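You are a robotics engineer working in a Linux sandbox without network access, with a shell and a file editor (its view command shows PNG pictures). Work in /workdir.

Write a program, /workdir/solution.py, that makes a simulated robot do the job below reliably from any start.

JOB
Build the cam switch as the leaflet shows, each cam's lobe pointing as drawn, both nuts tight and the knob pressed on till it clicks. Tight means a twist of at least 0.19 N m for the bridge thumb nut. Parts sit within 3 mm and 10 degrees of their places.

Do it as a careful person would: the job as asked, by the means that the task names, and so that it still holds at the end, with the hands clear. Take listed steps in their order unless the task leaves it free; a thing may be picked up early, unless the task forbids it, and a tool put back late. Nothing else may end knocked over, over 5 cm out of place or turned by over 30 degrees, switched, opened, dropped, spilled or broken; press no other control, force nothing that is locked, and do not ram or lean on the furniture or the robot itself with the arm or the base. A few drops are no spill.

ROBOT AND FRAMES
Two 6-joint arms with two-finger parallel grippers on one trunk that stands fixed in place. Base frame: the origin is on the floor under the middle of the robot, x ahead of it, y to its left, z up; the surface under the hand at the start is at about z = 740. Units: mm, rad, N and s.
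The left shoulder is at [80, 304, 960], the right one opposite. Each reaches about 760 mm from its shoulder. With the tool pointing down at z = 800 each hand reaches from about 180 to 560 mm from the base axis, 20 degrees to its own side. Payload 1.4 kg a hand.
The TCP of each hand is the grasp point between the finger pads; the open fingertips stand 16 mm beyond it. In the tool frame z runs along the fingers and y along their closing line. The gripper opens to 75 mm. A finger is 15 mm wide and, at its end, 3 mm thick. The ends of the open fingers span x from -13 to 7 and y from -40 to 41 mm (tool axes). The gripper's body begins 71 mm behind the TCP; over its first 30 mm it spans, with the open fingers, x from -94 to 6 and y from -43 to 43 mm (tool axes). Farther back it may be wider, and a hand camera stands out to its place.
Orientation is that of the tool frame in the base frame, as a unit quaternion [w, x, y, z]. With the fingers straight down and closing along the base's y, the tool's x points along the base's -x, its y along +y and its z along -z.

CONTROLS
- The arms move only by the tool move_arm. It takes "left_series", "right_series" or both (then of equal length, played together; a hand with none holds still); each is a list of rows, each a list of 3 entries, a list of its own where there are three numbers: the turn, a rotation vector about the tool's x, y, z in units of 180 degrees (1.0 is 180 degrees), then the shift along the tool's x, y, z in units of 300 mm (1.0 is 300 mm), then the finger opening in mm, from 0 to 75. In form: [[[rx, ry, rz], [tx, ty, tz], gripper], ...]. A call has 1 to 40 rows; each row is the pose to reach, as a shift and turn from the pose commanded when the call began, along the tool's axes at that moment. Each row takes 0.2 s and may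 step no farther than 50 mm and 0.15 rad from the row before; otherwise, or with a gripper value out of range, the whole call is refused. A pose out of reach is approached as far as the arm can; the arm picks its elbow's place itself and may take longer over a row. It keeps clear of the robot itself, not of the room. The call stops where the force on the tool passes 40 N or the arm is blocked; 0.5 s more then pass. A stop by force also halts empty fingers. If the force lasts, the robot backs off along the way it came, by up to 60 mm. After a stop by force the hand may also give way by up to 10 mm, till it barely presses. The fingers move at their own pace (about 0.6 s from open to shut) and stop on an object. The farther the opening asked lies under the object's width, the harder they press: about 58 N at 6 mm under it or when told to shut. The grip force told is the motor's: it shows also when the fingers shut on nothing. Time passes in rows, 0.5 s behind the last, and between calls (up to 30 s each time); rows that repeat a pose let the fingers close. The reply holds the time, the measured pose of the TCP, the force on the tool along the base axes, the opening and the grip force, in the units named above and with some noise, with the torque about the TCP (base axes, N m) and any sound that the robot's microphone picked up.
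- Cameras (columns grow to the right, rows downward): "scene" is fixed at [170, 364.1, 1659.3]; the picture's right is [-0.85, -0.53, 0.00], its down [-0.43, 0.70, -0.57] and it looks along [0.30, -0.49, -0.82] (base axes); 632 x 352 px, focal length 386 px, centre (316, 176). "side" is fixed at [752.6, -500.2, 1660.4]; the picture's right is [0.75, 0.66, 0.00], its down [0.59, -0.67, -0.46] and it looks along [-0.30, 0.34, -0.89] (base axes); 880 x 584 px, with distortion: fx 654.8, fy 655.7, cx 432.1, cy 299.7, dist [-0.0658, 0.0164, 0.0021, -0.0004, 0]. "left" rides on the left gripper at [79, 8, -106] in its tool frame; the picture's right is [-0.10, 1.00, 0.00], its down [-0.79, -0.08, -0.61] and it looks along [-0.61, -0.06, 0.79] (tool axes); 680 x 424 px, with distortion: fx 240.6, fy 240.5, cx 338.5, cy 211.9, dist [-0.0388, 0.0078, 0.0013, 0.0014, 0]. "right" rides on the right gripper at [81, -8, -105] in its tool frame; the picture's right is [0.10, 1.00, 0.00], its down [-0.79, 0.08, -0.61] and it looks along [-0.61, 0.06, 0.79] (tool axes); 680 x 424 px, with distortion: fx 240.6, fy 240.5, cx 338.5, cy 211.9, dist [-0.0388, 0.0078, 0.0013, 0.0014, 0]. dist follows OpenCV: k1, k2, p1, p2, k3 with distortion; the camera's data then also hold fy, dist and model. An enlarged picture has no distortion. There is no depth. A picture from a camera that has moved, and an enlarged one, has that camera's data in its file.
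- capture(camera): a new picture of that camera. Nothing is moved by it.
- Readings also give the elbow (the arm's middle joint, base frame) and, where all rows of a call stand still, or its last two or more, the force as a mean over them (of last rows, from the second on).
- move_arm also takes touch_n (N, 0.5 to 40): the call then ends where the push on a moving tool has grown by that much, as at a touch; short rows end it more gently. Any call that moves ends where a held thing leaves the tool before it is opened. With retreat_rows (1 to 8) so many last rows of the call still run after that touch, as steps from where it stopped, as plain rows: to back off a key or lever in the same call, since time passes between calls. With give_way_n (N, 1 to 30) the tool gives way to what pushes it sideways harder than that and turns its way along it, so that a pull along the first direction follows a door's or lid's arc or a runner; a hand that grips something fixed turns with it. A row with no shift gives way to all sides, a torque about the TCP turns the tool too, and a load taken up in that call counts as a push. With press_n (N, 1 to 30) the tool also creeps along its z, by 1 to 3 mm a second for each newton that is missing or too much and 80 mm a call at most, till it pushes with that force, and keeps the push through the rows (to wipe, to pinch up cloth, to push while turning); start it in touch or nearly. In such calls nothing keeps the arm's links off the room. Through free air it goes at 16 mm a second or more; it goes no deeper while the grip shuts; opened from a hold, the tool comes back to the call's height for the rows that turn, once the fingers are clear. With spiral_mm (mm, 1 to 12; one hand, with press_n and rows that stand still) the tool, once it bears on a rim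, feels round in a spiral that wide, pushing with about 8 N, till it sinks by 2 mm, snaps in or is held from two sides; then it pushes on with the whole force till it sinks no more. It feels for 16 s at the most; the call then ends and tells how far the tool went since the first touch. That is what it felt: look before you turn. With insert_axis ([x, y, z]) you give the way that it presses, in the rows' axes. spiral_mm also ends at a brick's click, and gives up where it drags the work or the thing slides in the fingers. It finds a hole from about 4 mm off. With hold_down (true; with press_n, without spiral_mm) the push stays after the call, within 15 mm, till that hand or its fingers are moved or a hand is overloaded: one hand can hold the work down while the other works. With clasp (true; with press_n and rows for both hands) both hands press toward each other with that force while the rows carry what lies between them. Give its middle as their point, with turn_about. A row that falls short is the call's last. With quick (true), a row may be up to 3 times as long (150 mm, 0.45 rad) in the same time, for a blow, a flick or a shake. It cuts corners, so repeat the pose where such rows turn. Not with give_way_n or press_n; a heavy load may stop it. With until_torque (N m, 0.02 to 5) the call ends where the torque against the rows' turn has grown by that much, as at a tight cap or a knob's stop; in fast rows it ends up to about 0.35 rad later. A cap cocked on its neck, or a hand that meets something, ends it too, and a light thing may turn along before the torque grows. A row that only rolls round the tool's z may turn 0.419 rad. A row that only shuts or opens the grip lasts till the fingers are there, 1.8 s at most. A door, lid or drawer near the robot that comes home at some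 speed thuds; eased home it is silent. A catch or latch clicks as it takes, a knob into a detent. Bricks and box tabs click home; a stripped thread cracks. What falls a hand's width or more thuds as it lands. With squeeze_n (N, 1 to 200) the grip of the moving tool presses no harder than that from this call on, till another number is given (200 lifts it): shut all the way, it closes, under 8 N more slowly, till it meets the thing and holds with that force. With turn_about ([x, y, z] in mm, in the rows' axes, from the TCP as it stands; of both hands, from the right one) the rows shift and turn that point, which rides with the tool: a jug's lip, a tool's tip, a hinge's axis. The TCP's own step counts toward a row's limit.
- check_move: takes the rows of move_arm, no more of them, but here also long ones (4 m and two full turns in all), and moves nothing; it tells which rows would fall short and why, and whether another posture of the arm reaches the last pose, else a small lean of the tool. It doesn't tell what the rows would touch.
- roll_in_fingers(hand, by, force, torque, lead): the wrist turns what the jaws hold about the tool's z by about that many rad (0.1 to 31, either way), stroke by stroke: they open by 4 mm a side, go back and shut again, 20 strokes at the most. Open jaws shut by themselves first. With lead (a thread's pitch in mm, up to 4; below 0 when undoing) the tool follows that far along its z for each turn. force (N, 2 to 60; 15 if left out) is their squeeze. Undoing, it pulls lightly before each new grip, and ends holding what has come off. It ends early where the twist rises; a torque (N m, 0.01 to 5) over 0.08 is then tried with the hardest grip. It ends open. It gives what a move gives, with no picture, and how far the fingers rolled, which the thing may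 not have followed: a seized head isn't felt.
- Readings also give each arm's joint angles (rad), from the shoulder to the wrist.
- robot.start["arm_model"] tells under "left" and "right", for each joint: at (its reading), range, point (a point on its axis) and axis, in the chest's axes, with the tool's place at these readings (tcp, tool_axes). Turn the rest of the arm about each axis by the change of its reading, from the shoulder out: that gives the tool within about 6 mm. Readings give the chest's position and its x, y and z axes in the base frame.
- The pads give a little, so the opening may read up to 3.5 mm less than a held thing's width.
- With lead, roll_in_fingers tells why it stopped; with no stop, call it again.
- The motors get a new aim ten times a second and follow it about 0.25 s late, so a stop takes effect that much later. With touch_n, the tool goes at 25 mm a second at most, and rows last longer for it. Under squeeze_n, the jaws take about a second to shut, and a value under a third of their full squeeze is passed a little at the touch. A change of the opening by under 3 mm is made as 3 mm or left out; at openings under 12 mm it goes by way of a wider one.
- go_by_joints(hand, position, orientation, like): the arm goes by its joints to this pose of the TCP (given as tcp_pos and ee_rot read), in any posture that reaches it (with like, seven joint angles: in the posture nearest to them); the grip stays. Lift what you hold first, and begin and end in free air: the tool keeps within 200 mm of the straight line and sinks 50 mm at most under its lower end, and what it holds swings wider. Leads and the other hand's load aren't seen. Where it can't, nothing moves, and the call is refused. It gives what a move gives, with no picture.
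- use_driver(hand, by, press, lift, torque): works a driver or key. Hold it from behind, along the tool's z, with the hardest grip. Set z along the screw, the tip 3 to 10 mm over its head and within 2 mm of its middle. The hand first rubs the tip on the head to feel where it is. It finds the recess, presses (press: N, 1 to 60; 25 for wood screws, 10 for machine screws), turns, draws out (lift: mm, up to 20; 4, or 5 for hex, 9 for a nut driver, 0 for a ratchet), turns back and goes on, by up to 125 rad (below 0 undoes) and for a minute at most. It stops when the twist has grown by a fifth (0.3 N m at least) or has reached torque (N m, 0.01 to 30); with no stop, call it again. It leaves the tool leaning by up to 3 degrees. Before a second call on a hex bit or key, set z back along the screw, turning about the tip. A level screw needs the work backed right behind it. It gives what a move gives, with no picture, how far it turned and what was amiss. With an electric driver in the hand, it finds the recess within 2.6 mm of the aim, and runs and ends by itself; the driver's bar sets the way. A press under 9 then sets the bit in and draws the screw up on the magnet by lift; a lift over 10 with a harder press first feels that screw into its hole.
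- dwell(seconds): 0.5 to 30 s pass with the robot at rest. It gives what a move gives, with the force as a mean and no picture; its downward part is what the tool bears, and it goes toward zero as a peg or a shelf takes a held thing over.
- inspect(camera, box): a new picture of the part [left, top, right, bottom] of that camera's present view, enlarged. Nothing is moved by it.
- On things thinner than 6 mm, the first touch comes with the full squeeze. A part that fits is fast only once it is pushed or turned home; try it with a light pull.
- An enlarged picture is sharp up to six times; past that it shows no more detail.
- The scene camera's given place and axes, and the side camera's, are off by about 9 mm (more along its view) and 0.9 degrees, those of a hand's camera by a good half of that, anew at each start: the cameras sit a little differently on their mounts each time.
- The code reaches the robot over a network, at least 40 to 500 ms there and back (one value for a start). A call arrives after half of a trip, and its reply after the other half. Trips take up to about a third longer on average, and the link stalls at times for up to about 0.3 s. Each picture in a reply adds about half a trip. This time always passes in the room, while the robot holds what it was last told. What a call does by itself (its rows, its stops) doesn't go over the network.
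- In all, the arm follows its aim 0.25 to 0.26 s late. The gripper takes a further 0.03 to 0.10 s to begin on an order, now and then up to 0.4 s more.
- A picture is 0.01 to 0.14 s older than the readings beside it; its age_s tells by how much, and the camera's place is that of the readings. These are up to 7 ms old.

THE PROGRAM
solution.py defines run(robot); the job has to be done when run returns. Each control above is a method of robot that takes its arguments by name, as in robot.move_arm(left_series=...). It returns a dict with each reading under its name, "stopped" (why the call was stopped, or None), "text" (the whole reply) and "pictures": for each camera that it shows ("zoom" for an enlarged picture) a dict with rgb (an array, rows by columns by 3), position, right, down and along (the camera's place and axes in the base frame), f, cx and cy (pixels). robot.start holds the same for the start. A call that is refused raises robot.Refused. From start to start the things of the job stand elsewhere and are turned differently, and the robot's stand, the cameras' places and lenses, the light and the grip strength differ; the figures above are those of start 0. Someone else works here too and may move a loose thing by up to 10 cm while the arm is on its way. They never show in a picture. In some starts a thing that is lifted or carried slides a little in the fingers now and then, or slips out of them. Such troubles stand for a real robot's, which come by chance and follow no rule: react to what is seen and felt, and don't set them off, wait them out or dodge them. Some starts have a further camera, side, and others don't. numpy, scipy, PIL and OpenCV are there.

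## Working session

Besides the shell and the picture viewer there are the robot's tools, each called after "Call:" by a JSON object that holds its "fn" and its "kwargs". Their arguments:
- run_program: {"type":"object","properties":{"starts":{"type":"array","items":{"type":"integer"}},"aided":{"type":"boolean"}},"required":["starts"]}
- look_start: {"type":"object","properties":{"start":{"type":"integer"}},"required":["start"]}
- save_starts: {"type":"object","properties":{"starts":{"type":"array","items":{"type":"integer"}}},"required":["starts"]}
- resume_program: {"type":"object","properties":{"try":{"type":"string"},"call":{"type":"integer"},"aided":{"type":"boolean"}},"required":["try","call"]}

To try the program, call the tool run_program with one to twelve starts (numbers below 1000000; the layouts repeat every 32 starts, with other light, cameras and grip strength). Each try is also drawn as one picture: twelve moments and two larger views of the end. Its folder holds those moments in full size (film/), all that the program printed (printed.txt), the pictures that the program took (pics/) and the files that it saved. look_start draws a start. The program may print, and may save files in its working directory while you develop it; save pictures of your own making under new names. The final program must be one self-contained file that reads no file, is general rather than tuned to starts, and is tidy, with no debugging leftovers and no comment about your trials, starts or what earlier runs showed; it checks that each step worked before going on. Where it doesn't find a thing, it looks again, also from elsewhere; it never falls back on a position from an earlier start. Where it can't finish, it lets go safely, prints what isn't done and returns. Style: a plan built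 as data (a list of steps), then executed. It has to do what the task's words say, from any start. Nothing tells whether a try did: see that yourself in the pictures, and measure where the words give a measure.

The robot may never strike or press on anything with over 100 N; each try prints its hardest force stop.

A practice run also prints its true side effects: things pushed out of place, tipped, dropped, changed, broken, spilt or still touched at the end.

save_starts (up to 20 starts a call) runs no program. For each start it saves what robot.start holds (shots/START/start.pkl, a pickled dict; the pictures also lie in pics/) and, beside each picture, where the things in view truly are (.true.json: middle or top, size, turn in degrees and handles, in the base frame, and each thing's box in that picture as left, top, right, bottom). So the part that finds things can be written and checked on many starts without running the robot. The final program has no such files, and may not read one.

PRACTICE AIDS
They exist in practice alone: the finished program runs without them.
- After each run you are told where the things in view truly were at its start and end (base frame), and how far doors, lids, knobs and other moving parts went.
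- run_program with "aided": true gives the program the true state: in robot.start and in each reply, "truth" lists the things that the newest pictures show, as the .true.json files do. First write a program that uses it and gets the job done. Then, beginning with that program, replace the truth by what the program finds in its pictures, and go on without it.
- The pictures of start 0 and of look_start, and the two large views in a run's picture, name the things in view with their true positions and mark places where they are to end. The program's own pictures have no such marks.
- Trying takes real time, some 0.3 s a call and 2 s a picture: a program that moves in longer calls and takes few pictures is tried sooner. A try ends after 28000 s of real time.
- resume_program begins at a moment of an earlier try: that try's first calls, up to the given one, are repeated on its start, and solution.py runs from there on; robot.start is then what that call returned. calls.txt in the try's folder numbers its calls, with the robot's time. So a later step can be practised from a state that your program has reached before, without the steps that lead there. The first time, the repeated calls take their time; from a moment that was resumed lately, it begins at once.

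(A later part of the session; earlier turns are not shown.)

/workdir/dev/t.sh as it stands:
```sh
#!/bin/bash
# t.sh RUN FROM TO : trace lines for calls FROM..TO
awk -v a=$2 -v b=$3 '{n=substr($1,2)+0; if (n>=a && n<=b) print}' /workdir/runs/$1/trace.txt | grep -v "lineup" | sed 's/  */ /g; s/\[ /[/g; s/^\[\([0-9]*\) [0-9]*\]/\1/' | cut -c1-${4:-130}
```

```bash
cd /workdir; dev/t.sh 033_start57 584 640; echo; dev/t.sh 033_start69 500 565 160; cat dev/g1.py dev/f1.py
```

```text
584 base 0.79 [0.29 1.05 -0.33] [0.07 -0.11 0.03]
584 SEAT 12 0.88 [0.98 -0.34 0.39] [0.15 -0.11 0.04]
584 === step 13 thumb nut
588 spot thumb nut [613.54 133.41 753. ] 0.79 True
588 fetch thumb nut left [1.3 inf] [609.53 133.41 746.01] 0.89 29.11 41.0
590 again 0.82 [-1.51 0.38 -1.65] [0.28 -0.37 -7.11]
592 again 0.77 [-1.07 -0.44 0.89] [-0.39 0.14 -8.93]
594 again 0.76 [0.02 0.52 0.05] [0.22 -0.13 4.69]
595 sunk 2.84 [-2.19 1.49 -3.36]
596 closed 23.2 50.3
598 grip 0.74 23.2 [0.76 -0.36 -0.19] [-0.07 -0.19 0.45]
598 route 13 left 0.7 6.0 2.46
599 TROUBLE the left arm was stopped on its way
605 spot thumb nut [608.12 131.45 753. ] 0.8 True
605 fetch thumb nut left [1.44 inf] [603.63 130.42 746.67] 0.9 29.13 41.0
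607 again 0.85 [-4.04 -0.37 -1.84] [0.38 -0.19 9.77]
609 again 0.77 [-0.88 -0.16 0.62] [-0.21 -0.4 -9.37]
611 again 0.78 [0.03 0.45 -0.01] [0.03 -0.09 -12.78]
612 sunk 5.88 [0.1 -0.63 -0.88]
613 closed 23.2 49.7
615 grip 0.77 23.1 [0.52 0.07 -0.19] [0.06 -0.05 6.3 ]
615 route 13 left 1.01 6.0 2.53
618 base 0.68 [0.75 -1.4 -0.72] [0.03 -0.02 -0.17]
618 grip 0.78 23.1 [0.04 0.03 -0.11] [-0.18 0.02 0.08]
618 gap 32.5 [0.08 3.56] [2.64 -0.95 0.45] 0.24
621 base 0.65 [-0.41 0.21 -0.14] [-0.08 0.1 -0.03]
621 grip 0.79 23.1 [0.17 0.19 -0.11] [0.13 -0.01 0.04]
621 gap 10.44 [-0.14 2.04] [1.17 -0.38 0.19] 0.27
625 base 0.65 [0.03 0.2 0.17] [0.06 -0.02 0.04]
625 grip 0.79 23.1 [-0.04 -0.04 0.02] [-0.08 -0.04 0.03]
625 gap 10.41 [0.75 1.59] [0.93 -0.65 0.05] 0.25
628 base 0.66 [-0.2 0.42 -0.21] [-0.12 0.11 0.04]
628 grip 0.79 23.1 [-0.05 -0.09 0.11] [0.16 -0.16 0.53]
628 entered [0.32 0.06 -5.15] [0.05 -0.49 -0.01]
632 base 0.68 [0.88 0.02 0.18] [0.13 -0.09 -0.02]
632 SEAT 13 0.76 [-0.18 -0.09 6.26] [-0.28 0.31 0.01]
638 base 0.7 [0.42 -0.15 -0.48] [0.09 0.21 -0.1 ]

500 base 0.76 [-1.03 1.35 0.55] [0.07 0.18 0.17]
500 grip 0.78 29.4 [1.03 0.15 0.03] [-0.13 -0.3 -0.15]
500 gap 29.52 [0.52 4.6 ] [0.63 1.07 -0.53] 1.24
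503 base 0.78 [-0. -0.48 -0.44] [0. -0.06 -0.01]
503 grip 0.76 29.4 [0.07 0.07 -0.18] [-0.07 -0.32 -0.15]
503 gap 8.55 [2.63 -0.48] [-0.23 -0.43 -0.24] 0.26
508 base 0.76 [0.08 -0.65 0.09] [0. -0.01 -0.04]
508 grip 0.76 29.4 [-0.01 0.07 -0.16] [0. -0.24 -0.12]
508 gap 3.5 [2.23 -1.26] [-0.28 -0.35 -0.22] 0.1
513 base 0.76 [0.35 -0.46 -0.12] [0.01 -0.01 -0.03]
513 grip 0.76 29.4 [0. 0.04 -0.03] [0.01 -0.05 -0.07]
513 gap 1.98 [1.41 -1.2 ] [-0.12 -0.14 -0.1 ] 0.25
516 base 0.77 [-0.12 0.45 0.17] [0.01 0.02 0.01]
516 grip 0.75 29.4 [0.03 0.04 -0.05] [-0. -0.09 -0.04]
516 gap 6.36 [-0.58 -0.08] [0.09 0.17 -0.15] 0.28
519 base 0.78 [-0.26 -0.39 -0.59] [-0.07 -0.06 -0.01]
519 grip 0.52 29.4 [-4.05 0.26 -1.15] [-0.15 -0. -0.16]
519 entered [-2.78 -0.06 -7.61] [-0.38 -0.79 -0.35]
520 slide [-2.53 0.3 5.52] [0.32 0.4 0.13]
521 slide [-2.97 0.56 5.37] [0.34 0.64 0.14]
524 base 0.77 [0.04 0.2 0.39] [0.05 0.02 -0.03]
524 grip 0.51 29.4 [1.39 -0.92 2.49] [-0.42 0.49 0.24]
528 stall [-1.81 -1.55 7.42] [-0.19 1.05 0.7 ]
529 slide [-1.97 -1.16 7.27] [-0.12 0.84 0.49]
532 base 0.78 [0.22 -0.51 -0.1 ] [0.01 -0.02 -0.03]
532 grip 0.52 29.4 [0.59 -0.11 0.35] [-0.05 0.04 0.18]
536 stall [-1.6 -1.95 7.35] [-0.2 0.78 0.8 ]
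537 slide [-1.86 -1.94 7.53] [-0.19 0.6 0.72]
540 base 0.8 [-0.32 0.58 0.09] [0.06 0.03 0. ]
540 grip 0.5 29.4 [0.13 0.11 -0.18] [0.09 -0.2 -0.06]
544 stall [-1.14 -1.16 6.57] [-0.29 0.36 0.77]
548 base 0.75 [0.93 -0.01 -0.36] [-0.08 -0.02 -0.01]
548 SEAT 12 0.58 [-0.2 -0.61 7.32] [0.09 -0.45 -0.1 ]
553 base 0.75 [-0.55 0.13 0.11] [0.01 -0.02 0.05]
557 base 0.56 [1.14 -2.29 0.07] [0.08 -0.04 -0.12]
557 TROUBLE the bridge has slipped out
560 base 0.77 [-0.94 0.76 0.14] [-0.06 0.08 0.05]
560 SEAT 12 0.72 [0.29 0.44 0.39] [0.09 0.03 0.04]
560 === step 13 thumb nut
564 spot thumb nut [604.54 268.43 753. ] 0.77 True
564 fetch thumb nut left [0.46 inf] [602.54 268.98 745.12] 1.54 22.47 41.0
# g1.py RUN:STEP:N ... : picture N with the held part as believed after it (green) and before it (magenta)
from n1 import *
ims=[];C={}
for a in sys.argv[1:]:
    run,k,n=a.split(':'); n=int(n); kind=PLAN[int(k)].kind
    if run not in C: C={run:views(run)}
    V=C[run]; v=V[n]; i=v.info; nx=V[min(m for m in V if m>n)].info
    scr=[(gripper_shape(round(i['width']*2)/2),i['tool'])]
    items=[(kind.shape,i['tool']@inv(g),scr) for g in (nx['grip'],i['grip']) if g is not None]
    ims.append(draw(v,items,18)[::-1,::-1])
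sheet(ims,2 if len(ims)<5 else 3,1 if len(ims)<5 else .7,labels=sys.argv[1:])
# sheet of pictures by call number: f1.py RUN n1 n2 ...
from lg import *
st,L=load(sys.argv[1]); ns=list(map(int,sys.argv[2:]))
P=[(e[3]['n'],e) for e in L if e[1] in('inspect','capture')]
ims=[];lab=[]
for n in ns:
    k,e=min(P,key=lambda p:abs(p[0]-n)); ims.append(np.ascontiguousarray(pic(e)['rgb'][::-1,::-1,::-1])); lab.append(k)
sheet(ims,3 if len(ims)>4 else 2,0.75 if len(ims)>4 else 1,labels=lab)
```

```bash
cd /workdir/dev; python3 g1.py 033_start69:12:516 033_start69:12:519 033_start69:12:540 033_start69:12:557; cp ../v/m.png ../v/a.png;  python3 f1.py 033_start69 547 548 553 557 559 560; cp ../v/m.png ../v/b.png
```

```text
(no output)
```

View /workdir/v/a.png

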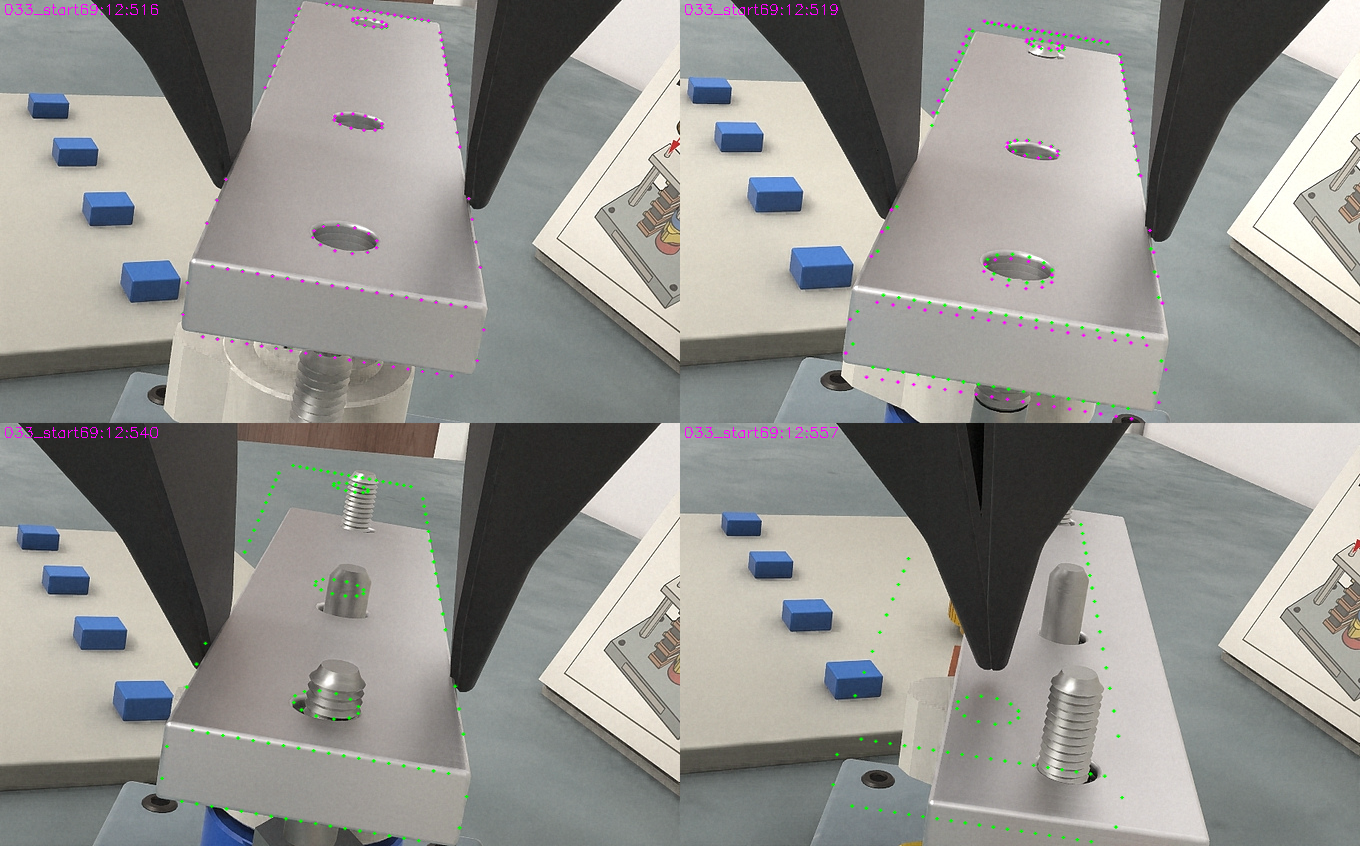

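View /workdir/v/b.png

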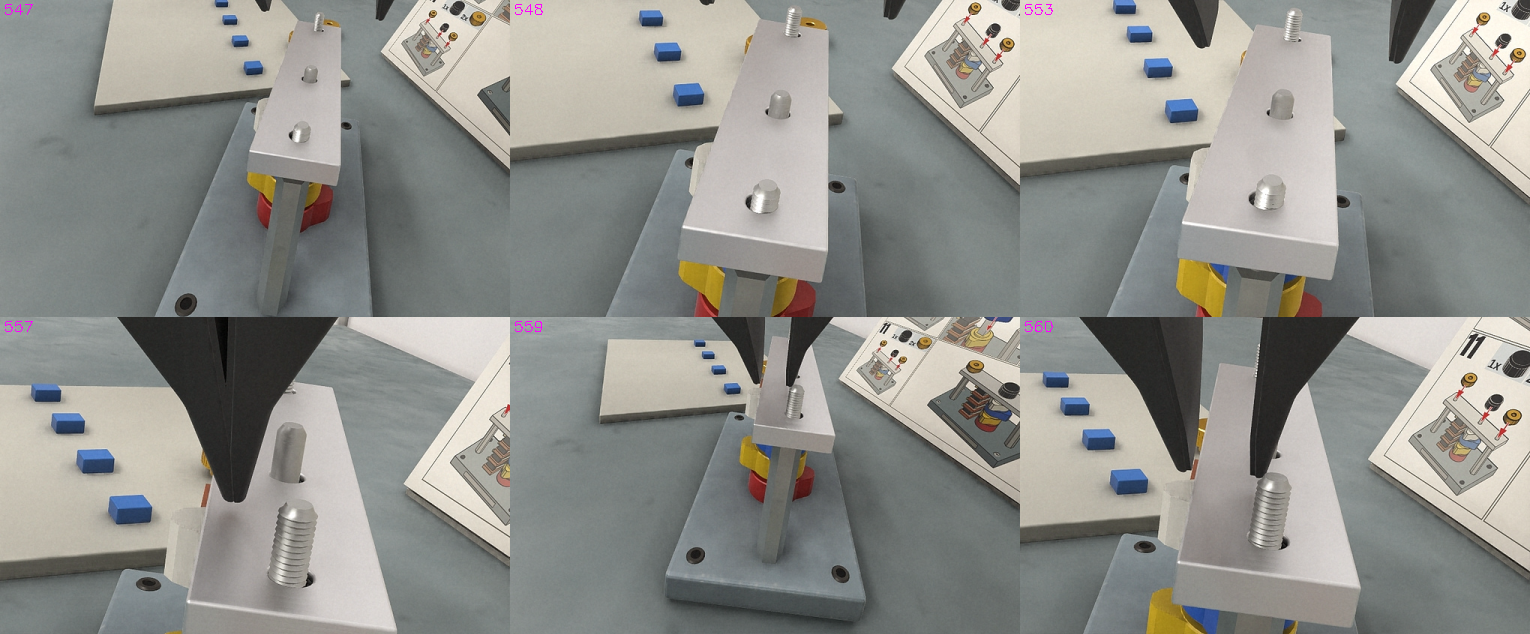

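```bash
cd /workdir; cat src/10_geom.py src/20_vision.py src/27_kinds.py; cat dev/n1.py
```

```text
"""Builds the cam switch with the two hand cameras as its only eyes.

Parts are found by fitting their edges, taken with a grip that also suits their seat (by way of
a rest on the table where no such grip is in reach), measured in the hand and steered onto their
posts by sight. Lengths are in mm; poses are 4 x 4 matrices; angles are in rad unless a name or
a helper (rx, ry, rz) says degrees.
"""
from dataclasses import dataclass
from functools import cache, cached_property
from itertools import combinations, product

import cv2
import numpy as np
from scipy import ndimage
from scipy.optimize import least_squares
from scipy.spatial import ConvexHull
from scipy.spatial.transform import Rotation

TABLE = 740.0
UP = np.array([0.0, 0.0, 1.0])
norm = np.linalg.norm


class Trouble(Exception):
    """Something did not go as planned; the step may be tried again."""


# ---------------------------------------------------------------- poses

def turn(vector):
    return cv2.Rodrigues(np.asarray(vector, float))[0]


def turn_of(R):
    return Rotation.from_matrix(R[:3, :3]).as_rotvec()


def spin(axis, angle):
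    """Turns about the x, y or z axis (0, 1, 2), one for each angle."""
    R = np.zeros(np.shape(angle) + (3, 3))
    i, j = (axis + 1) % 3, (axis + 2) % 3
    R[..., axis, axis] = 1
    R[..., i, i] = R[..., j, j] = np.cos(angle)
    R[..., j, i] = np.sin(angle)
    R[..., i, j] = -np.sin(angle)
    return R


def rx(degrees):
    return spin(0, np.radians(degrees))


def ry(degrees):
    return spin(1, np.radians(degrees))


def rz(degrees):
    return spin(2, np.radians(degrees))


def pose(p=(0, 0, 0), R=np.eye(3)):
    T = np.zeros(np.broadcast_shapes(np.shape(p)[:-1], np.shape(R)[:-2]) + (4, 4))
    T[..., :3, :3], T[..., :3, 3], T[..., 3, 3] = R, p, 1
    return T


def inv(T):
    return np.linalg.inv(T)


def at(T, points):
    return np.asarray(points, float) @ T[:3, :3].T + T[:3, 3]


def shifted(T, by):
    return pose(T[..., :3, 3] + by, T[..., :3, :3])


def about(point, R):
    """The motion that turns by R about a point."""
    return pose(point - R @ point, R)


def blend(A, B, share):
    return pose(A[:3, 3] + share * (B[:3, 3] - A[:3, 3]), A[:3, :3] @ turn(share * turn_of(inv(A) @ B)))


def unit(v):
    return v / max(norm(v), 1e-9)


def degrees_of(T):
    return np.degrees(norm(turn_of(T)))


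def degrees_between(a, b):
    return np.degrees(np.arccos(np.clip(unit(a) @ unit(b), -1, 1)))


def lean(tools):
    """Degrees by which the fingers are off straight down."""
    return np.degrees(np.arccos(np.clip(-tools[..., 2, 2], -1, 1)))


def heading(v):
    return np.degrees(np.arctan2(v[1], v[0]))


def wrapped(degrees):
    return (degrees + 180) % 360 - 180


def pointing(yaw, tilt):
    """Tool axes with a level closing line; the fingers point down and by tilt toward yaw."""
    return rz(yaw) @ ry(180 - tilt)


# ---------------------------------------------------------------- seeing

GOOD_FIT = 0.5
DIRECTIONS = 8  # edge directions told apart in the coarse search


def ring(radius, count, centre=(0, 0), start=0):
    angle = np.radians(start + np.arange(count) * 360 / count)
    return centre + radius * np.c_[np.cos(angle), np.sin(angle)]


def rect(length, width, centre=(0, 0)):
    return np.array([[-1, -1], [1, -1], [1, 1], [-1, 1]]) * [length / 2, width / 2] + centre


def level(outline, z):
    return np.c_[outline, np.full(len(outline), z)]


class Shape:
    """Weighted edge points to look for, and convex solids that hide things or stand in the way."""

    def __init__(self):
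        self.edge = np.zeros((0, 7))  # place, direction, weight
        self.cones = []
        self.planes = np.zeros((0, 4))
        self.first = []
        self.pieces = []
        self.corners = np.zeros((0, 3))

    def line(self, a, b, weight, count):
        if weight:
            self.edge = np.vstack([self.edge, self.dots(a, b, weight, count)])

    @staticmethod
    def dots(a, b, weight, count):
        a, b = np.array(a, float), np.array(b, float)
        share = 0.05 + 0.9 * (np.arange(count) + 0.5) / count
        return np.c_[a + np.outer(share, b - a), np.tile([*unit(b - a), weight], (count, 1))]

    def circle(self, centre, z, radius, weight, count, span=(0, 360)):
        angle = np.radians(span[0] + (np.arange(count) + 0.5) / count * (span[1] - span[0]))
        c, s = np.cos(angle), np.sin(angle)
        self.edge = np.vstack([self.edge, np.c_[level(centre + radius * np.c_[c, s], z), -s, c, 0 * s, weight + 0 * s]])

    def outline(self, corners, weight, count):
        for a, b in zip(corners, np.roll(corners, 1, 0)):
            self.line(a, b, weight, count)

    def solid(self, *corners):
        corners = np.vstack(corners)
        self.first.append(len(self.planes))
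        self.planes = np.vstack([self.planes, np.unique(ConvexHull(corners).equations.round(4), axis=0)])
        self.pieces.append(corners)
        self.corners = np.vstack(self.pieces)

    def prism(self, foot, top, weights, counts):
        """Weights are for the top, side and foot edges; counts for the level and the side edges."""
        self.solid(foot, top)
        self.outline(top, weights[0], counts[0])
        self.outline(foot, weights[2], counts[0])
        for a, b in zip(foot, top):
            self.line(a, b, weights[1], counts[1])

    def cone(self, centre, z0, r0, z1, r1, weight=0, count=0):
        self.solid(level(ring(r0, 16, centre), z0), level(ring(r1, 16, centre), z1))
        if weight:
            self.cones.append((np.array(centre), z0, r0, z1, r1, weight, count))

    def add(self, other, T, weight):
        """Takes in an upright shape at pose T, its edges weighted anew."""
        for corners in other.pieces:
            self.solid(at(T, corners))
        place, way, weights = np.split(other.edge, [3, 6], 1)
        self.edge = np.vstack([self.edge, np.c_[at(T, place), way @ T[:3, :3].T, weight * weights]])

    def edges(self, eye):
        """The fixed edges and the outlines of the round faces as seen from the eye."""
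        edges = [self.edge]
        for centre, z0, r0, z1, r1, weight, count in self.cones:
            toward = eye[:2] - centre
            cosine = (r0 + (r1 - r0) * (eye[2] - z0) / (z1 - z0)) / max(norm(toward), 1e-6)
            for side in (-1, 1) if abs(cosine) < 1 else ():
                angle = np.arctan2(toward[1], toward[0]) + side * np.arccos(cosine)
                out = np.array([np.cos(angle), np.sin(angle)])
                edges.append(self.dots([*centre + r0 * out, z0], [*centre + r1 * out, z1], weight, count))
        return np.vstack(edges)

    def crossings(self, starts, ways, margin):
        """Where lines enter and leave each solid, grown by a margin."""
        rate = np.atleast_2d(ways) @ self.planes[:, :3].T
        rate[np.abs(rate) < 1e-9] = 1e-9
        cross = (margin - starts @ self.planes[:, :3].T - self.planes[:, 3]) / rate
        return (np.maximum.reduceat(np.where(rate < 0, cross, -np.inf), self.first, axis=1),
                np.minimum.reduceat(np.where(rate > 0, cross, np.inf), self.first, axis=1))

    def hides(self, eye, points, margin):
        enter, leave = self.crossings(eye, points - eye, margin)
        return ((enter < leave) & (enter < 1) & (leave > 0)).any(1)

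    def samples(self, shares, cell):
        """Points on the solids, at most one in a cell of that size, the highest first."""
        points = np.array([a + share * (b - a) for corners in self.pieces for a, b in combinations(corners, 2)
                           for share in np.linspace(0, 1, shares)])
        points = np.vstack([self.corners, points])
        points = points[np.argsort(-points[:, 2], kind="stable")]
        return points[np.unique(np.floor(points / cell), axis=0, return_index=True)[1]]


class Slab(Shape):
    """A box with rounded edges; where its outline runs on them depends on the eye."""

    def __init__(self, length, width, height, radius):
        super().__init__()
        cut = 0.3 * radius
        outline = rect(length - 2 * cut, width - 2 * cut)
        self.prism(level(outline, cut), level(outline, height - cut), (1, 0.5, 0.7), (10, 2))
        self.radius = radius
        self.bulge = np.sign(self.edge[:, :3] - UP * height / 2) * (1 - np.abs(self.edge[:, 3:6])) / np.sqrt(2)

    def edges(self, eye):
        edge = super().edges(eye)
        box = edge[:len(self.bulge)]
        across = np.cross(box[:, 3:6], eye - box[:, :3])
        across /= norm(across, axis=1, keepdims=True) + 1e-9
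        share = (across * self.bulge).sum(1)
        inner = np.abs(share) < np.sqrt(0.5)
        box[:, :3] += across * (~inner * self.radius * (np.sign(share) - share))[:, None]
        box[inner, 6] *= 0.3
        return edge


class View:
    """An undistorted picture and the pose of the camera that took it."""

    def __init__(self, picture, camera):
        self.camera, self.f = camera, picture["f"]
        self.centre = np.array([picture["cx"], picture["cy"]]) - 0.5
        self.rgb = picture["rgb"]
        self.image = cv2.GaussianBlur(self.rgb.astype(np.float32), (0, 0), 0.8)
        self.size = np.array(self.rgb.shape[1::-1])

    def project(self, local):
        return local[..., :2] / np.maximum(local[..., 2:], 1e-3) * self.f + self.centre

    def pixel(self, points):
        return self.project(at(inv(self.camera), points))

    def ray(self, pixel):
        return unit(self.camera[:3, :3] @ [*(pixel - self.centre) / self.f, 1])

    def inside(self, pixels, border=3):
        return ((pixels > border) & (pixels < self.size - 1 - border)).all(-1)

    def visible(self, shape, T, screens=()):
        """Edge points in sight, their weights, pixels and normals. Screens are (shape, pose) pairs."""
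        M = inv(self.camera) @ T
        eye = inv(M)[:3, 3]
        edge = shape.edges(eye)
        local = at(M, edge[:, :3])
        edge = edge[(local[:, 2] > 20) & self.inside(self.project(local))]
        if shape.first:
            edge = edge[~shape.hides(eye, edge[:, :3], -0.15)]
        for screen, S in screens:
            edge = edge[~screen.hides(at(inv(S), self.camera[:3, 3]), at(inv(S) @ T, edge[:, :3]), 0.7)]
        local = at(M, edge[:, :3])
        pixels = self.project(local)
        along = self.project(local + 0.1 * edge[:, 3:6] @ M[:3, :3].T) - pixels
        length = norm(along, axis=1)
        keep = length > 0.012 * self.f / local[:, 2]
        normals = along[keep, ::-1] / length[keep, None] * [-1, 1]
        return edge[keep, :3], edge[keep, 6], pixels[keep], normals

    def edges_near(self, pixels, normals, reach):
        """The three strongest edges along each normal: their offsets and how sure they are."""
        steps = np.arange(-reach - 2, reach + 3)
        profile = 0
        for aside in (-1.5, 0, 1.5):
            grid = (pixels + aside * normals[:, ::-1] * [1, -1])[:, None] + steps[:, None] * normals[:, None]
            profile = profile + cv2.remap(self.image, grid.astype(np.float32), None, cv2.INTER_LINEAR,
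                                          borderMode=cv2.BORDER_REPLICATE) / 3
        slope = np.sqrt(((profile[:, 2:] - profile[:, :-2]) ** 2).mean(2)) / 2
        a, b, c = slope[:, :-2], slope[:, 1:-1], slope[:, 2:]
        strength = np.where((b > a) & (b >= c), b, 0)
        offset = steps[2:-2] + 0.5 * (a - c) / np.minimum(a - 2 * b + c, -1e-6) * (strength > 0)
        best = np.argsort(-strength, axis=1)[:, :3]
        strength = np.take_along_axis(strength, best, 1)
        sure = strength ** 2 / (strength ** 2 + 1.5 ** 2) * np.sqrt(strength / (strength[:, :1] + 1e-6))
        return np.take_along_axis(offset, best, 1), sure

    def edge_maps(self, shrink):
        """For each direction, how much more edge there is at a pixel than round it."""
        image = 16 * np.sqrt(cv2.resize(self.image, None, fx=1 / shrink, fy=1 / shrink, interpolation=cv2.INTER_AREA) + 4)
        gx, gy = cv2.Sobel(image, -1, 1, 0) / 8, cv2.Sobel(image, -1, 0, 1) / 8
        a, b = (gx * gx - gy * gy).mean(2), 2 * (gx * gy).mean(2)
        strength, angle = np.hypot(a, b), np.arctan2(b, a)
        maps = []
        for k in range(DIRECTIONS):
            edge = strength / (strength + 1.5 ** 2) * np.maximum(np.cos(angle - 2 * np.pi * k / DIRECTIONS), 0) ** 2
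            edge = (edge + cv2.dilate(edge, np.ones((3, 3), np.uint8))) / 2
            maps.append(edge - 0.6 * cv2.blur(edge, (13, 13)))
        return np.array(maps, np.float32)


def score_of(found):
    return found[1]


def search(shape, guesses, view, radius, shrink=2, screens=()):
    """Slides each guessed pose over the picture by up to radius pixels; gives them back best first."""
    r = int(radius / shrink)
    maps = np.pad(view.edge_maps(shrink), ((0, 0), (r + 1, r + 1), (r + 1, r + 1)))
    found = []
    for T in guesses:
        _, weights, pixels, normals = view.visible(shape, T, screens)
        if len(weights) < 12:
            continue
        bins = np.round(np.arctan2(normals[:, 1], normals[:, 0]) / np.pi * DIRECTIONS).astype(int) % DIRECTIONS
        votes = np.zeros((2 * r + 1, 2 * r + 1), np.float32)
        for k, (x, y), weight in zip(bins, ((pixels + 0.5) / shrink).astype(int) + 1, weights.astype(np.float32)):
            votes += weight * maps[k, y:y + 2 * r + 1, x:x + 2 * r + 1]
        y, x = np.unravel_index(votes.argmax(), votes.shape)
        was, now = view.ray(pixels.mean(0)), view.ray(pixels.mean(0) + np.array([x - r, y - r]) * shrink)
        found.append((votes[y, x] / (weights.sum() + 10), about(view.camera[:3, 3], turn(np.cross(was, now))) @ T))
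    return [T for _, T in sorted(found, key=lambda item: -item[0])]


def best_of(shape, guesses, view, radius, shrink, screens, count):
    fits = [fit([(shape, view)], T, (12, 6, 3, 3), screens) for T in search(shape, guesses, view, radius, shrink, screens)[:count]]
    return max(fits, key=score_of, default=(guesses[0], 0))


def track(shape, views, T, radius, screens, turns=(np.eye(3),), spread=None):
    """Finds a thing again within so many mm of a pose, or of that pose turned about its origin."""
    pixels = radius * views[0].f / norm(T[:3, 3] - views[0].camera[:3, 3])
    guesses = search(shape, [T @ pose(R=R) for R in turns], views[0], pixels, 3, screens)[:3]
    fits = [fit([(shape, view) for view in views], guess, (12, 6, 3, 3), screens, spread) for guess in [T, *guesses]]
    return max(fits, key=score_of)


def fit(sights, T, reaches=(12, 6, 3), screens=(), spread=None):
    """Pulls a pose onto the edges in (shape, view) pairs. Gives the pose and the share of edges met.

    With spread (mm and degrees along and about the shape's axes) the first guess counts as a measurement."""
    guess, score = T, 0
    trust = np.zeros(6) if spread is None else 1 / (np.array(spread) * np.r_[1, 1, 1, np.radians([1, 1, 1])]) ** 2
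    for reach in reaches:
        matches = []
        for shape, view in sights:
            points, weights, pixels, normals = view.visible(shape, T, screens)
            if len(points) > 2:
                offsets, sure = view.edges_near(pixels, normals, reach)
                matches.append((view, points, weights, normals, (pixels * normals).sum(1)[:, None] + offsets, sure))
        if not matches:
            return T, 0
        for sigma in np.maximum(reach * np.array([0.6, 0.4, 0.28, 0.2, 0.2]), 0.6):
            back = inv(T) @ guess
            H, g, met, total = np.diag(trust), trust * np.r_[back[:3, 3], turn_of(back)], 0, 5
            for view, points, weights, normals, targets, sure in matches:
                M = inv(view.camera) @ T
                local = at(M, points)
                miss = targets - (view.project(local) * normals).sum(1)[:, None]
                pull = sure / (1 + (miss / sigma) ** 2) ** 2
                pick = np.arange(len(miss)), pull.argmax(1)
                slide = np.c_[normals, -(normals * local[:, :2]).sum(1) / local[:, 2]] * view.f / local[:, 2:] @ M[:3, :3]
                J = np.c_[slide, np.cross(points, slide)]
                w = pull[pick] * weights / sigma ** 2
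                H, g = H + J.T @ (J * w[:, None]), g + J.T @ (w * miss[pick])
                met, total = met + weights @ (sure[pick] * np.exp(-miss[pick] ** 2 / 2)), total + weights.sum()
            step = np.linalg.solve(H + np.diag([0.02] * 3 + [30] * 3), g)
            T, score = T @ pose(step[:3], turn(step[3:])), met / total
    return T, score


# ---------------------------------------------------------------- the kinds of parts

PAD = np.array([1.5, 0, 10.5])  # the middle of the pads' ends in the tool frame
ROLLS = np.arange(0, 360, 6)
ALONG_X, ALONG_Y, ALONG_Z = rz(90), rz(0), rx(90)  # frames whose y is a closing line
ROUND = rz(np.arange(0, 360, 15))


@dataclass(frozen=True, eq=False)
class Kind:
    name: str
    shape: Shape
    tone: tuple  # brightness, red against blue and green against both, as logarithms relative to the table's
    tolerance: tuple
    area: float  # as seen from above
    jaws: list  # (middle, closing line, width, half the height of the gripped faces, cost)
    spins: np.ndarray  # poses in its own frame that look and serve alike
    faces: list  # (turn, degrees by which it may be off and still drop onto that face)
    askew: int = 0  # how many of the last jaws meet it askew, so that it swings round into the first

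    @cached_property
    def middle(self):
        return (self.shape.corners.min(0) + self.shape.corners.max(0)) / 2

    @property
    def round(self):
        return len(self.spins) > 2

    @cached_property
    def radius(self):
        return norm(self.shape.corners - self.middle, axis=1).max()

    @property
    def long(self):
        return self.radius > 40

    @property
    def reach(self):
        """How far out the holes lie that its heading has to bring over their posts."""
        return 0 if self.round else 0.6 * self.radius

    @cached_property
    def grips(self):
        """Tool poses in the part's frame, by jaw, side and roll."""
        return np.array([pose(middle) @ pose(R=line @ side @ ry(ROLLS)) @ pose(-PAD)
                         for middle, line, *_ in self.jaws for side in rz([0, 180])])

    @cached_property
    def jaw_data(self):
        """Width, half height and cost, in step with the grips."""
        return np.repeat([jaw[2:] for jaw in self.jaws], 2, axis=0).T[..., None]

    @cached_property
    def held_as(self):
        """For each row of the grips, the row that it has become once the fingers are shut."""
        return np.r_[:2 * (len(self.jaws) - self.askew), [0, 1] * self.askew].astype(int)

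    def swung(self, grip):
        """The grip once the part has swung round in the closing fingers."""
        skew = wrapped(2 * heading(grip[:3, 1]) - 180) / 2 if self.askew else 0
        return about(at(grip, PAD), rz(-skew)) @ grip

    def like(self, T, other):
        """The pose T; that of a round part is spun to match the other."""
        M = inv(T) @ other
        return T @ pose(R=spin(2, np.arctan2(M[1, 0] - M[0, 1], M[0, 0] + M[1, 1]))) if self.round else T

    def facing(self, view, T):
        """How squarely it shows its flat side, from 0 to 1."""
        return 1 if self.round else abs(unit(T[:3, 3] - view.camera[:3, 3]) @ T[:3, 2])

    def fit(self, view, guess, *details):
        """Fits it to a picture. Seen edge on, it has few edges and these fit anywhere, so they count less."""
        T, score = fit([(self.shape, view)], guess, *details)
        return T, score * min(1, 0.55 + 1.5 * self.facing(view, T))

    def lowest(self, T):
        return at(T, self.shape.corners)[:, 2].min()

    def foot(self, T):
        return np.r_[at(T, self.middle)[:2], self.lowest(T)]

    def lying(self, place, R):
        """The pose in which it is turned by R and stands on a place."""
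        T = pose(place - R @ self.middle, R)
        return shifted(T, UP * (place[2] - self.lowest(T)))


def cam_kind(colour, tone, tolerance=(0.25, 0.3, 0.12)):
    jaws = [((3.6, 0, 6), ALONG_X, 37.2, 6, 0)] + [((0, 0, 6), rz(skew), 30, 6, abs(skew) / 200) for skew in (0, -25, 25)]
    faces = [(rx(0), 24), (rx(180), 12)] + [(ry(90) @ rz(flank), 12) for flank in (-56, 56)]
    return Kind(f"{colour} cam", cam_shape(), tone, tolerance, 900, jaws, pose(R=rz([0])), faces)


DARK = (-0.65, 0.04, -0.03), (0.22, 0.12, 0.06)
TIPPED = [(rx(0), 24), (ry(90), 12), (ry(-90), 12), (rx(180), 24)]
BARRIER = Kind("barrier", barrier_shape(), (0.1, 0.8, -0.12), (0.25, 0.25, 0.08), 720,
               [((0, 0, 2.5), ALONG_Y, 34, 2.5, 0), ((0, 0, 2.5), ALONG_X, 20, 2.5, 0.1)], pose(R=rz([0, 180])),
               [(rx(0), 24), (rx(180), 24), (ry(90), 6)])
SWITCH = Kind("switch", switch_shape(), *DARK, 600,
              [((0, 0, 5), ALONG_Y, 27.7, 5, 0), ((-2.5, 0, 5), ALONG_X, 25, 3, 4)]
              + [((0, 0, 5), rz(skew), 32, 5, 2.5) for skew in (-25, 25)],
              pose(R=rz([0])), [(rx(0), 24), (rx(180), 24), (ry(-90), 6), (ry(90), 0), (rx(90), 0), (rx(-90), 0)])
RED_CAM = cam_kind("red", (-0.23, 1.0, -0.48))
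YELLOW_CAM = cam_kind("yellow", (0, 1.32, 0.44))
BLUE_CAM = cam_kind("blue", (-0.21, -0.94, -0.12))
WHITE_CAM = cam_kind("white", (0.52, 0.09, -0.01), (0.08, 0.06, 0.04))
BRIDGE = Kind("bridge", bridge_shape(), (0.42, 0.06, -0.04), (0.16, 0.045, 0.04), 4000,
              [((x, 0, 3.85), ALONG_Y, 29.7, 3.85, cost) for x, cost in ((-12, 0), (12, 0.1), (-33, 0.6), (33, 0.6))]
              + [((-12, 0, 3.85), rz(skew), 44, 3.85, 2.5) for skew in (-32, 32)],
              pose([(0, 0, 0), (0, 0, 7.7)], rx([0, 180])), [(rx(0), 12)], askew=2)
NUT = Kind("thumb nut", nut_shape(), (0.05, 1.1, 0.3), (0.35, 0.35, 0.12), 560,
           [((0, 0, 10), ALONG_Y, 25, 4, 0), ((0, 0, 7.4), ALONG_Z, 14.8, 5, 0.5)], pose(R=ROUND),
           TIPPED + [(ry(47), 0), (ry(-47), 0)])
KNOB = Kind("knob", knob_shape(), *DARK, 600,
            [((0, 0, 9), ALONG_Y, 24.4, 3.5, 0), ((0, 0, 8), ALONG_Z, 16, 7, 0.5)], pose(R=ROUND), TIPPED)


from lg import *
import sol
class Lazy(dict):
    def __getitem__(s,n):
        e,i=dict.__getitem__(s,n); v=View(pic(e),i['cam']); v.info=i; return v
def views(run):
    st,L=load(run); out=Lazy()
    for e,f in zip(L,L[1:]):
        if e[1]=='inspect' and f[1]=='note' and 'look' in f[2]: out[e[3]['n']]=(e,f[2])
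    return out
def nut(p):
    R,Rb,zc,rc,H,c,rh,rh2,c2=p
    shape = Shape()
    shape.cone(AXIS, 0, rc, zc, rc, 1, 3)
    shape.cone(AXIS, zc, R, H-c, R, 1, 5)
    shape.cone(AXIS, H-c, Rb, H, Rb-c)
    shape.circle(AXIS,0,rc+.01,1,20); shape.circle(AXIS,zc,Rb,1,32); shape.circle(AXIS,H-c,Rb+.01,.7,32); shape.circle(AXIS,H,Rb-c,.7,32)
    shape.circle(AXIS,H,rh,1,12)
    return shape
if __name__=='__main__':
    V=views('020_start0'); S=[]
    for n in (505,507,510,518,527,542,570):
        v=V[n]; i=v.info; scr=[(gripper_shape(round(i['width']*2)/2),i['tool'])]
        g=i['tool']@inv(i['grip']) if i['grip'] is not None else pose([431.5,259,738.5])
        T,s=track(NUT.shape,[v],g,8,scr); S.append([v,T,scr]); print(n,s,T[:3,3])
    def score(p,keep=False):
        sh=nut(p); t=0
        for it in S:
            T,s=fit([(sh,it[0])],it[1],(5,3,3),it[2]); t+=s
            if keep: it[1]=T
        return t/len(S)
    p=np.array([12.1,12.1,4.8,7.6,14.3,.8,3.6,3,0.]); best=score(p,True)
    for st in (.4,.2,.2,.1,.1,.05):
        for k in range(2,7):
            for d in (st,-st):
                q=p.copy(); q[k]+=d; s=score(q)
                if s>best: p,best=q,s; score(p,True)
        print(p,best)
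    sh=nut(p)
    sheet([draw(v,[(sh,T,scr)],20)[::-1,::-1] for v,T,scr in [S[k] for k in (0,2,3,6)]],2)
    for v,T,scr in S: print(T[:3,3],(inv(T)@v.info['tool'])[:3,3],lean(T@pose(R=rx(180))))
```

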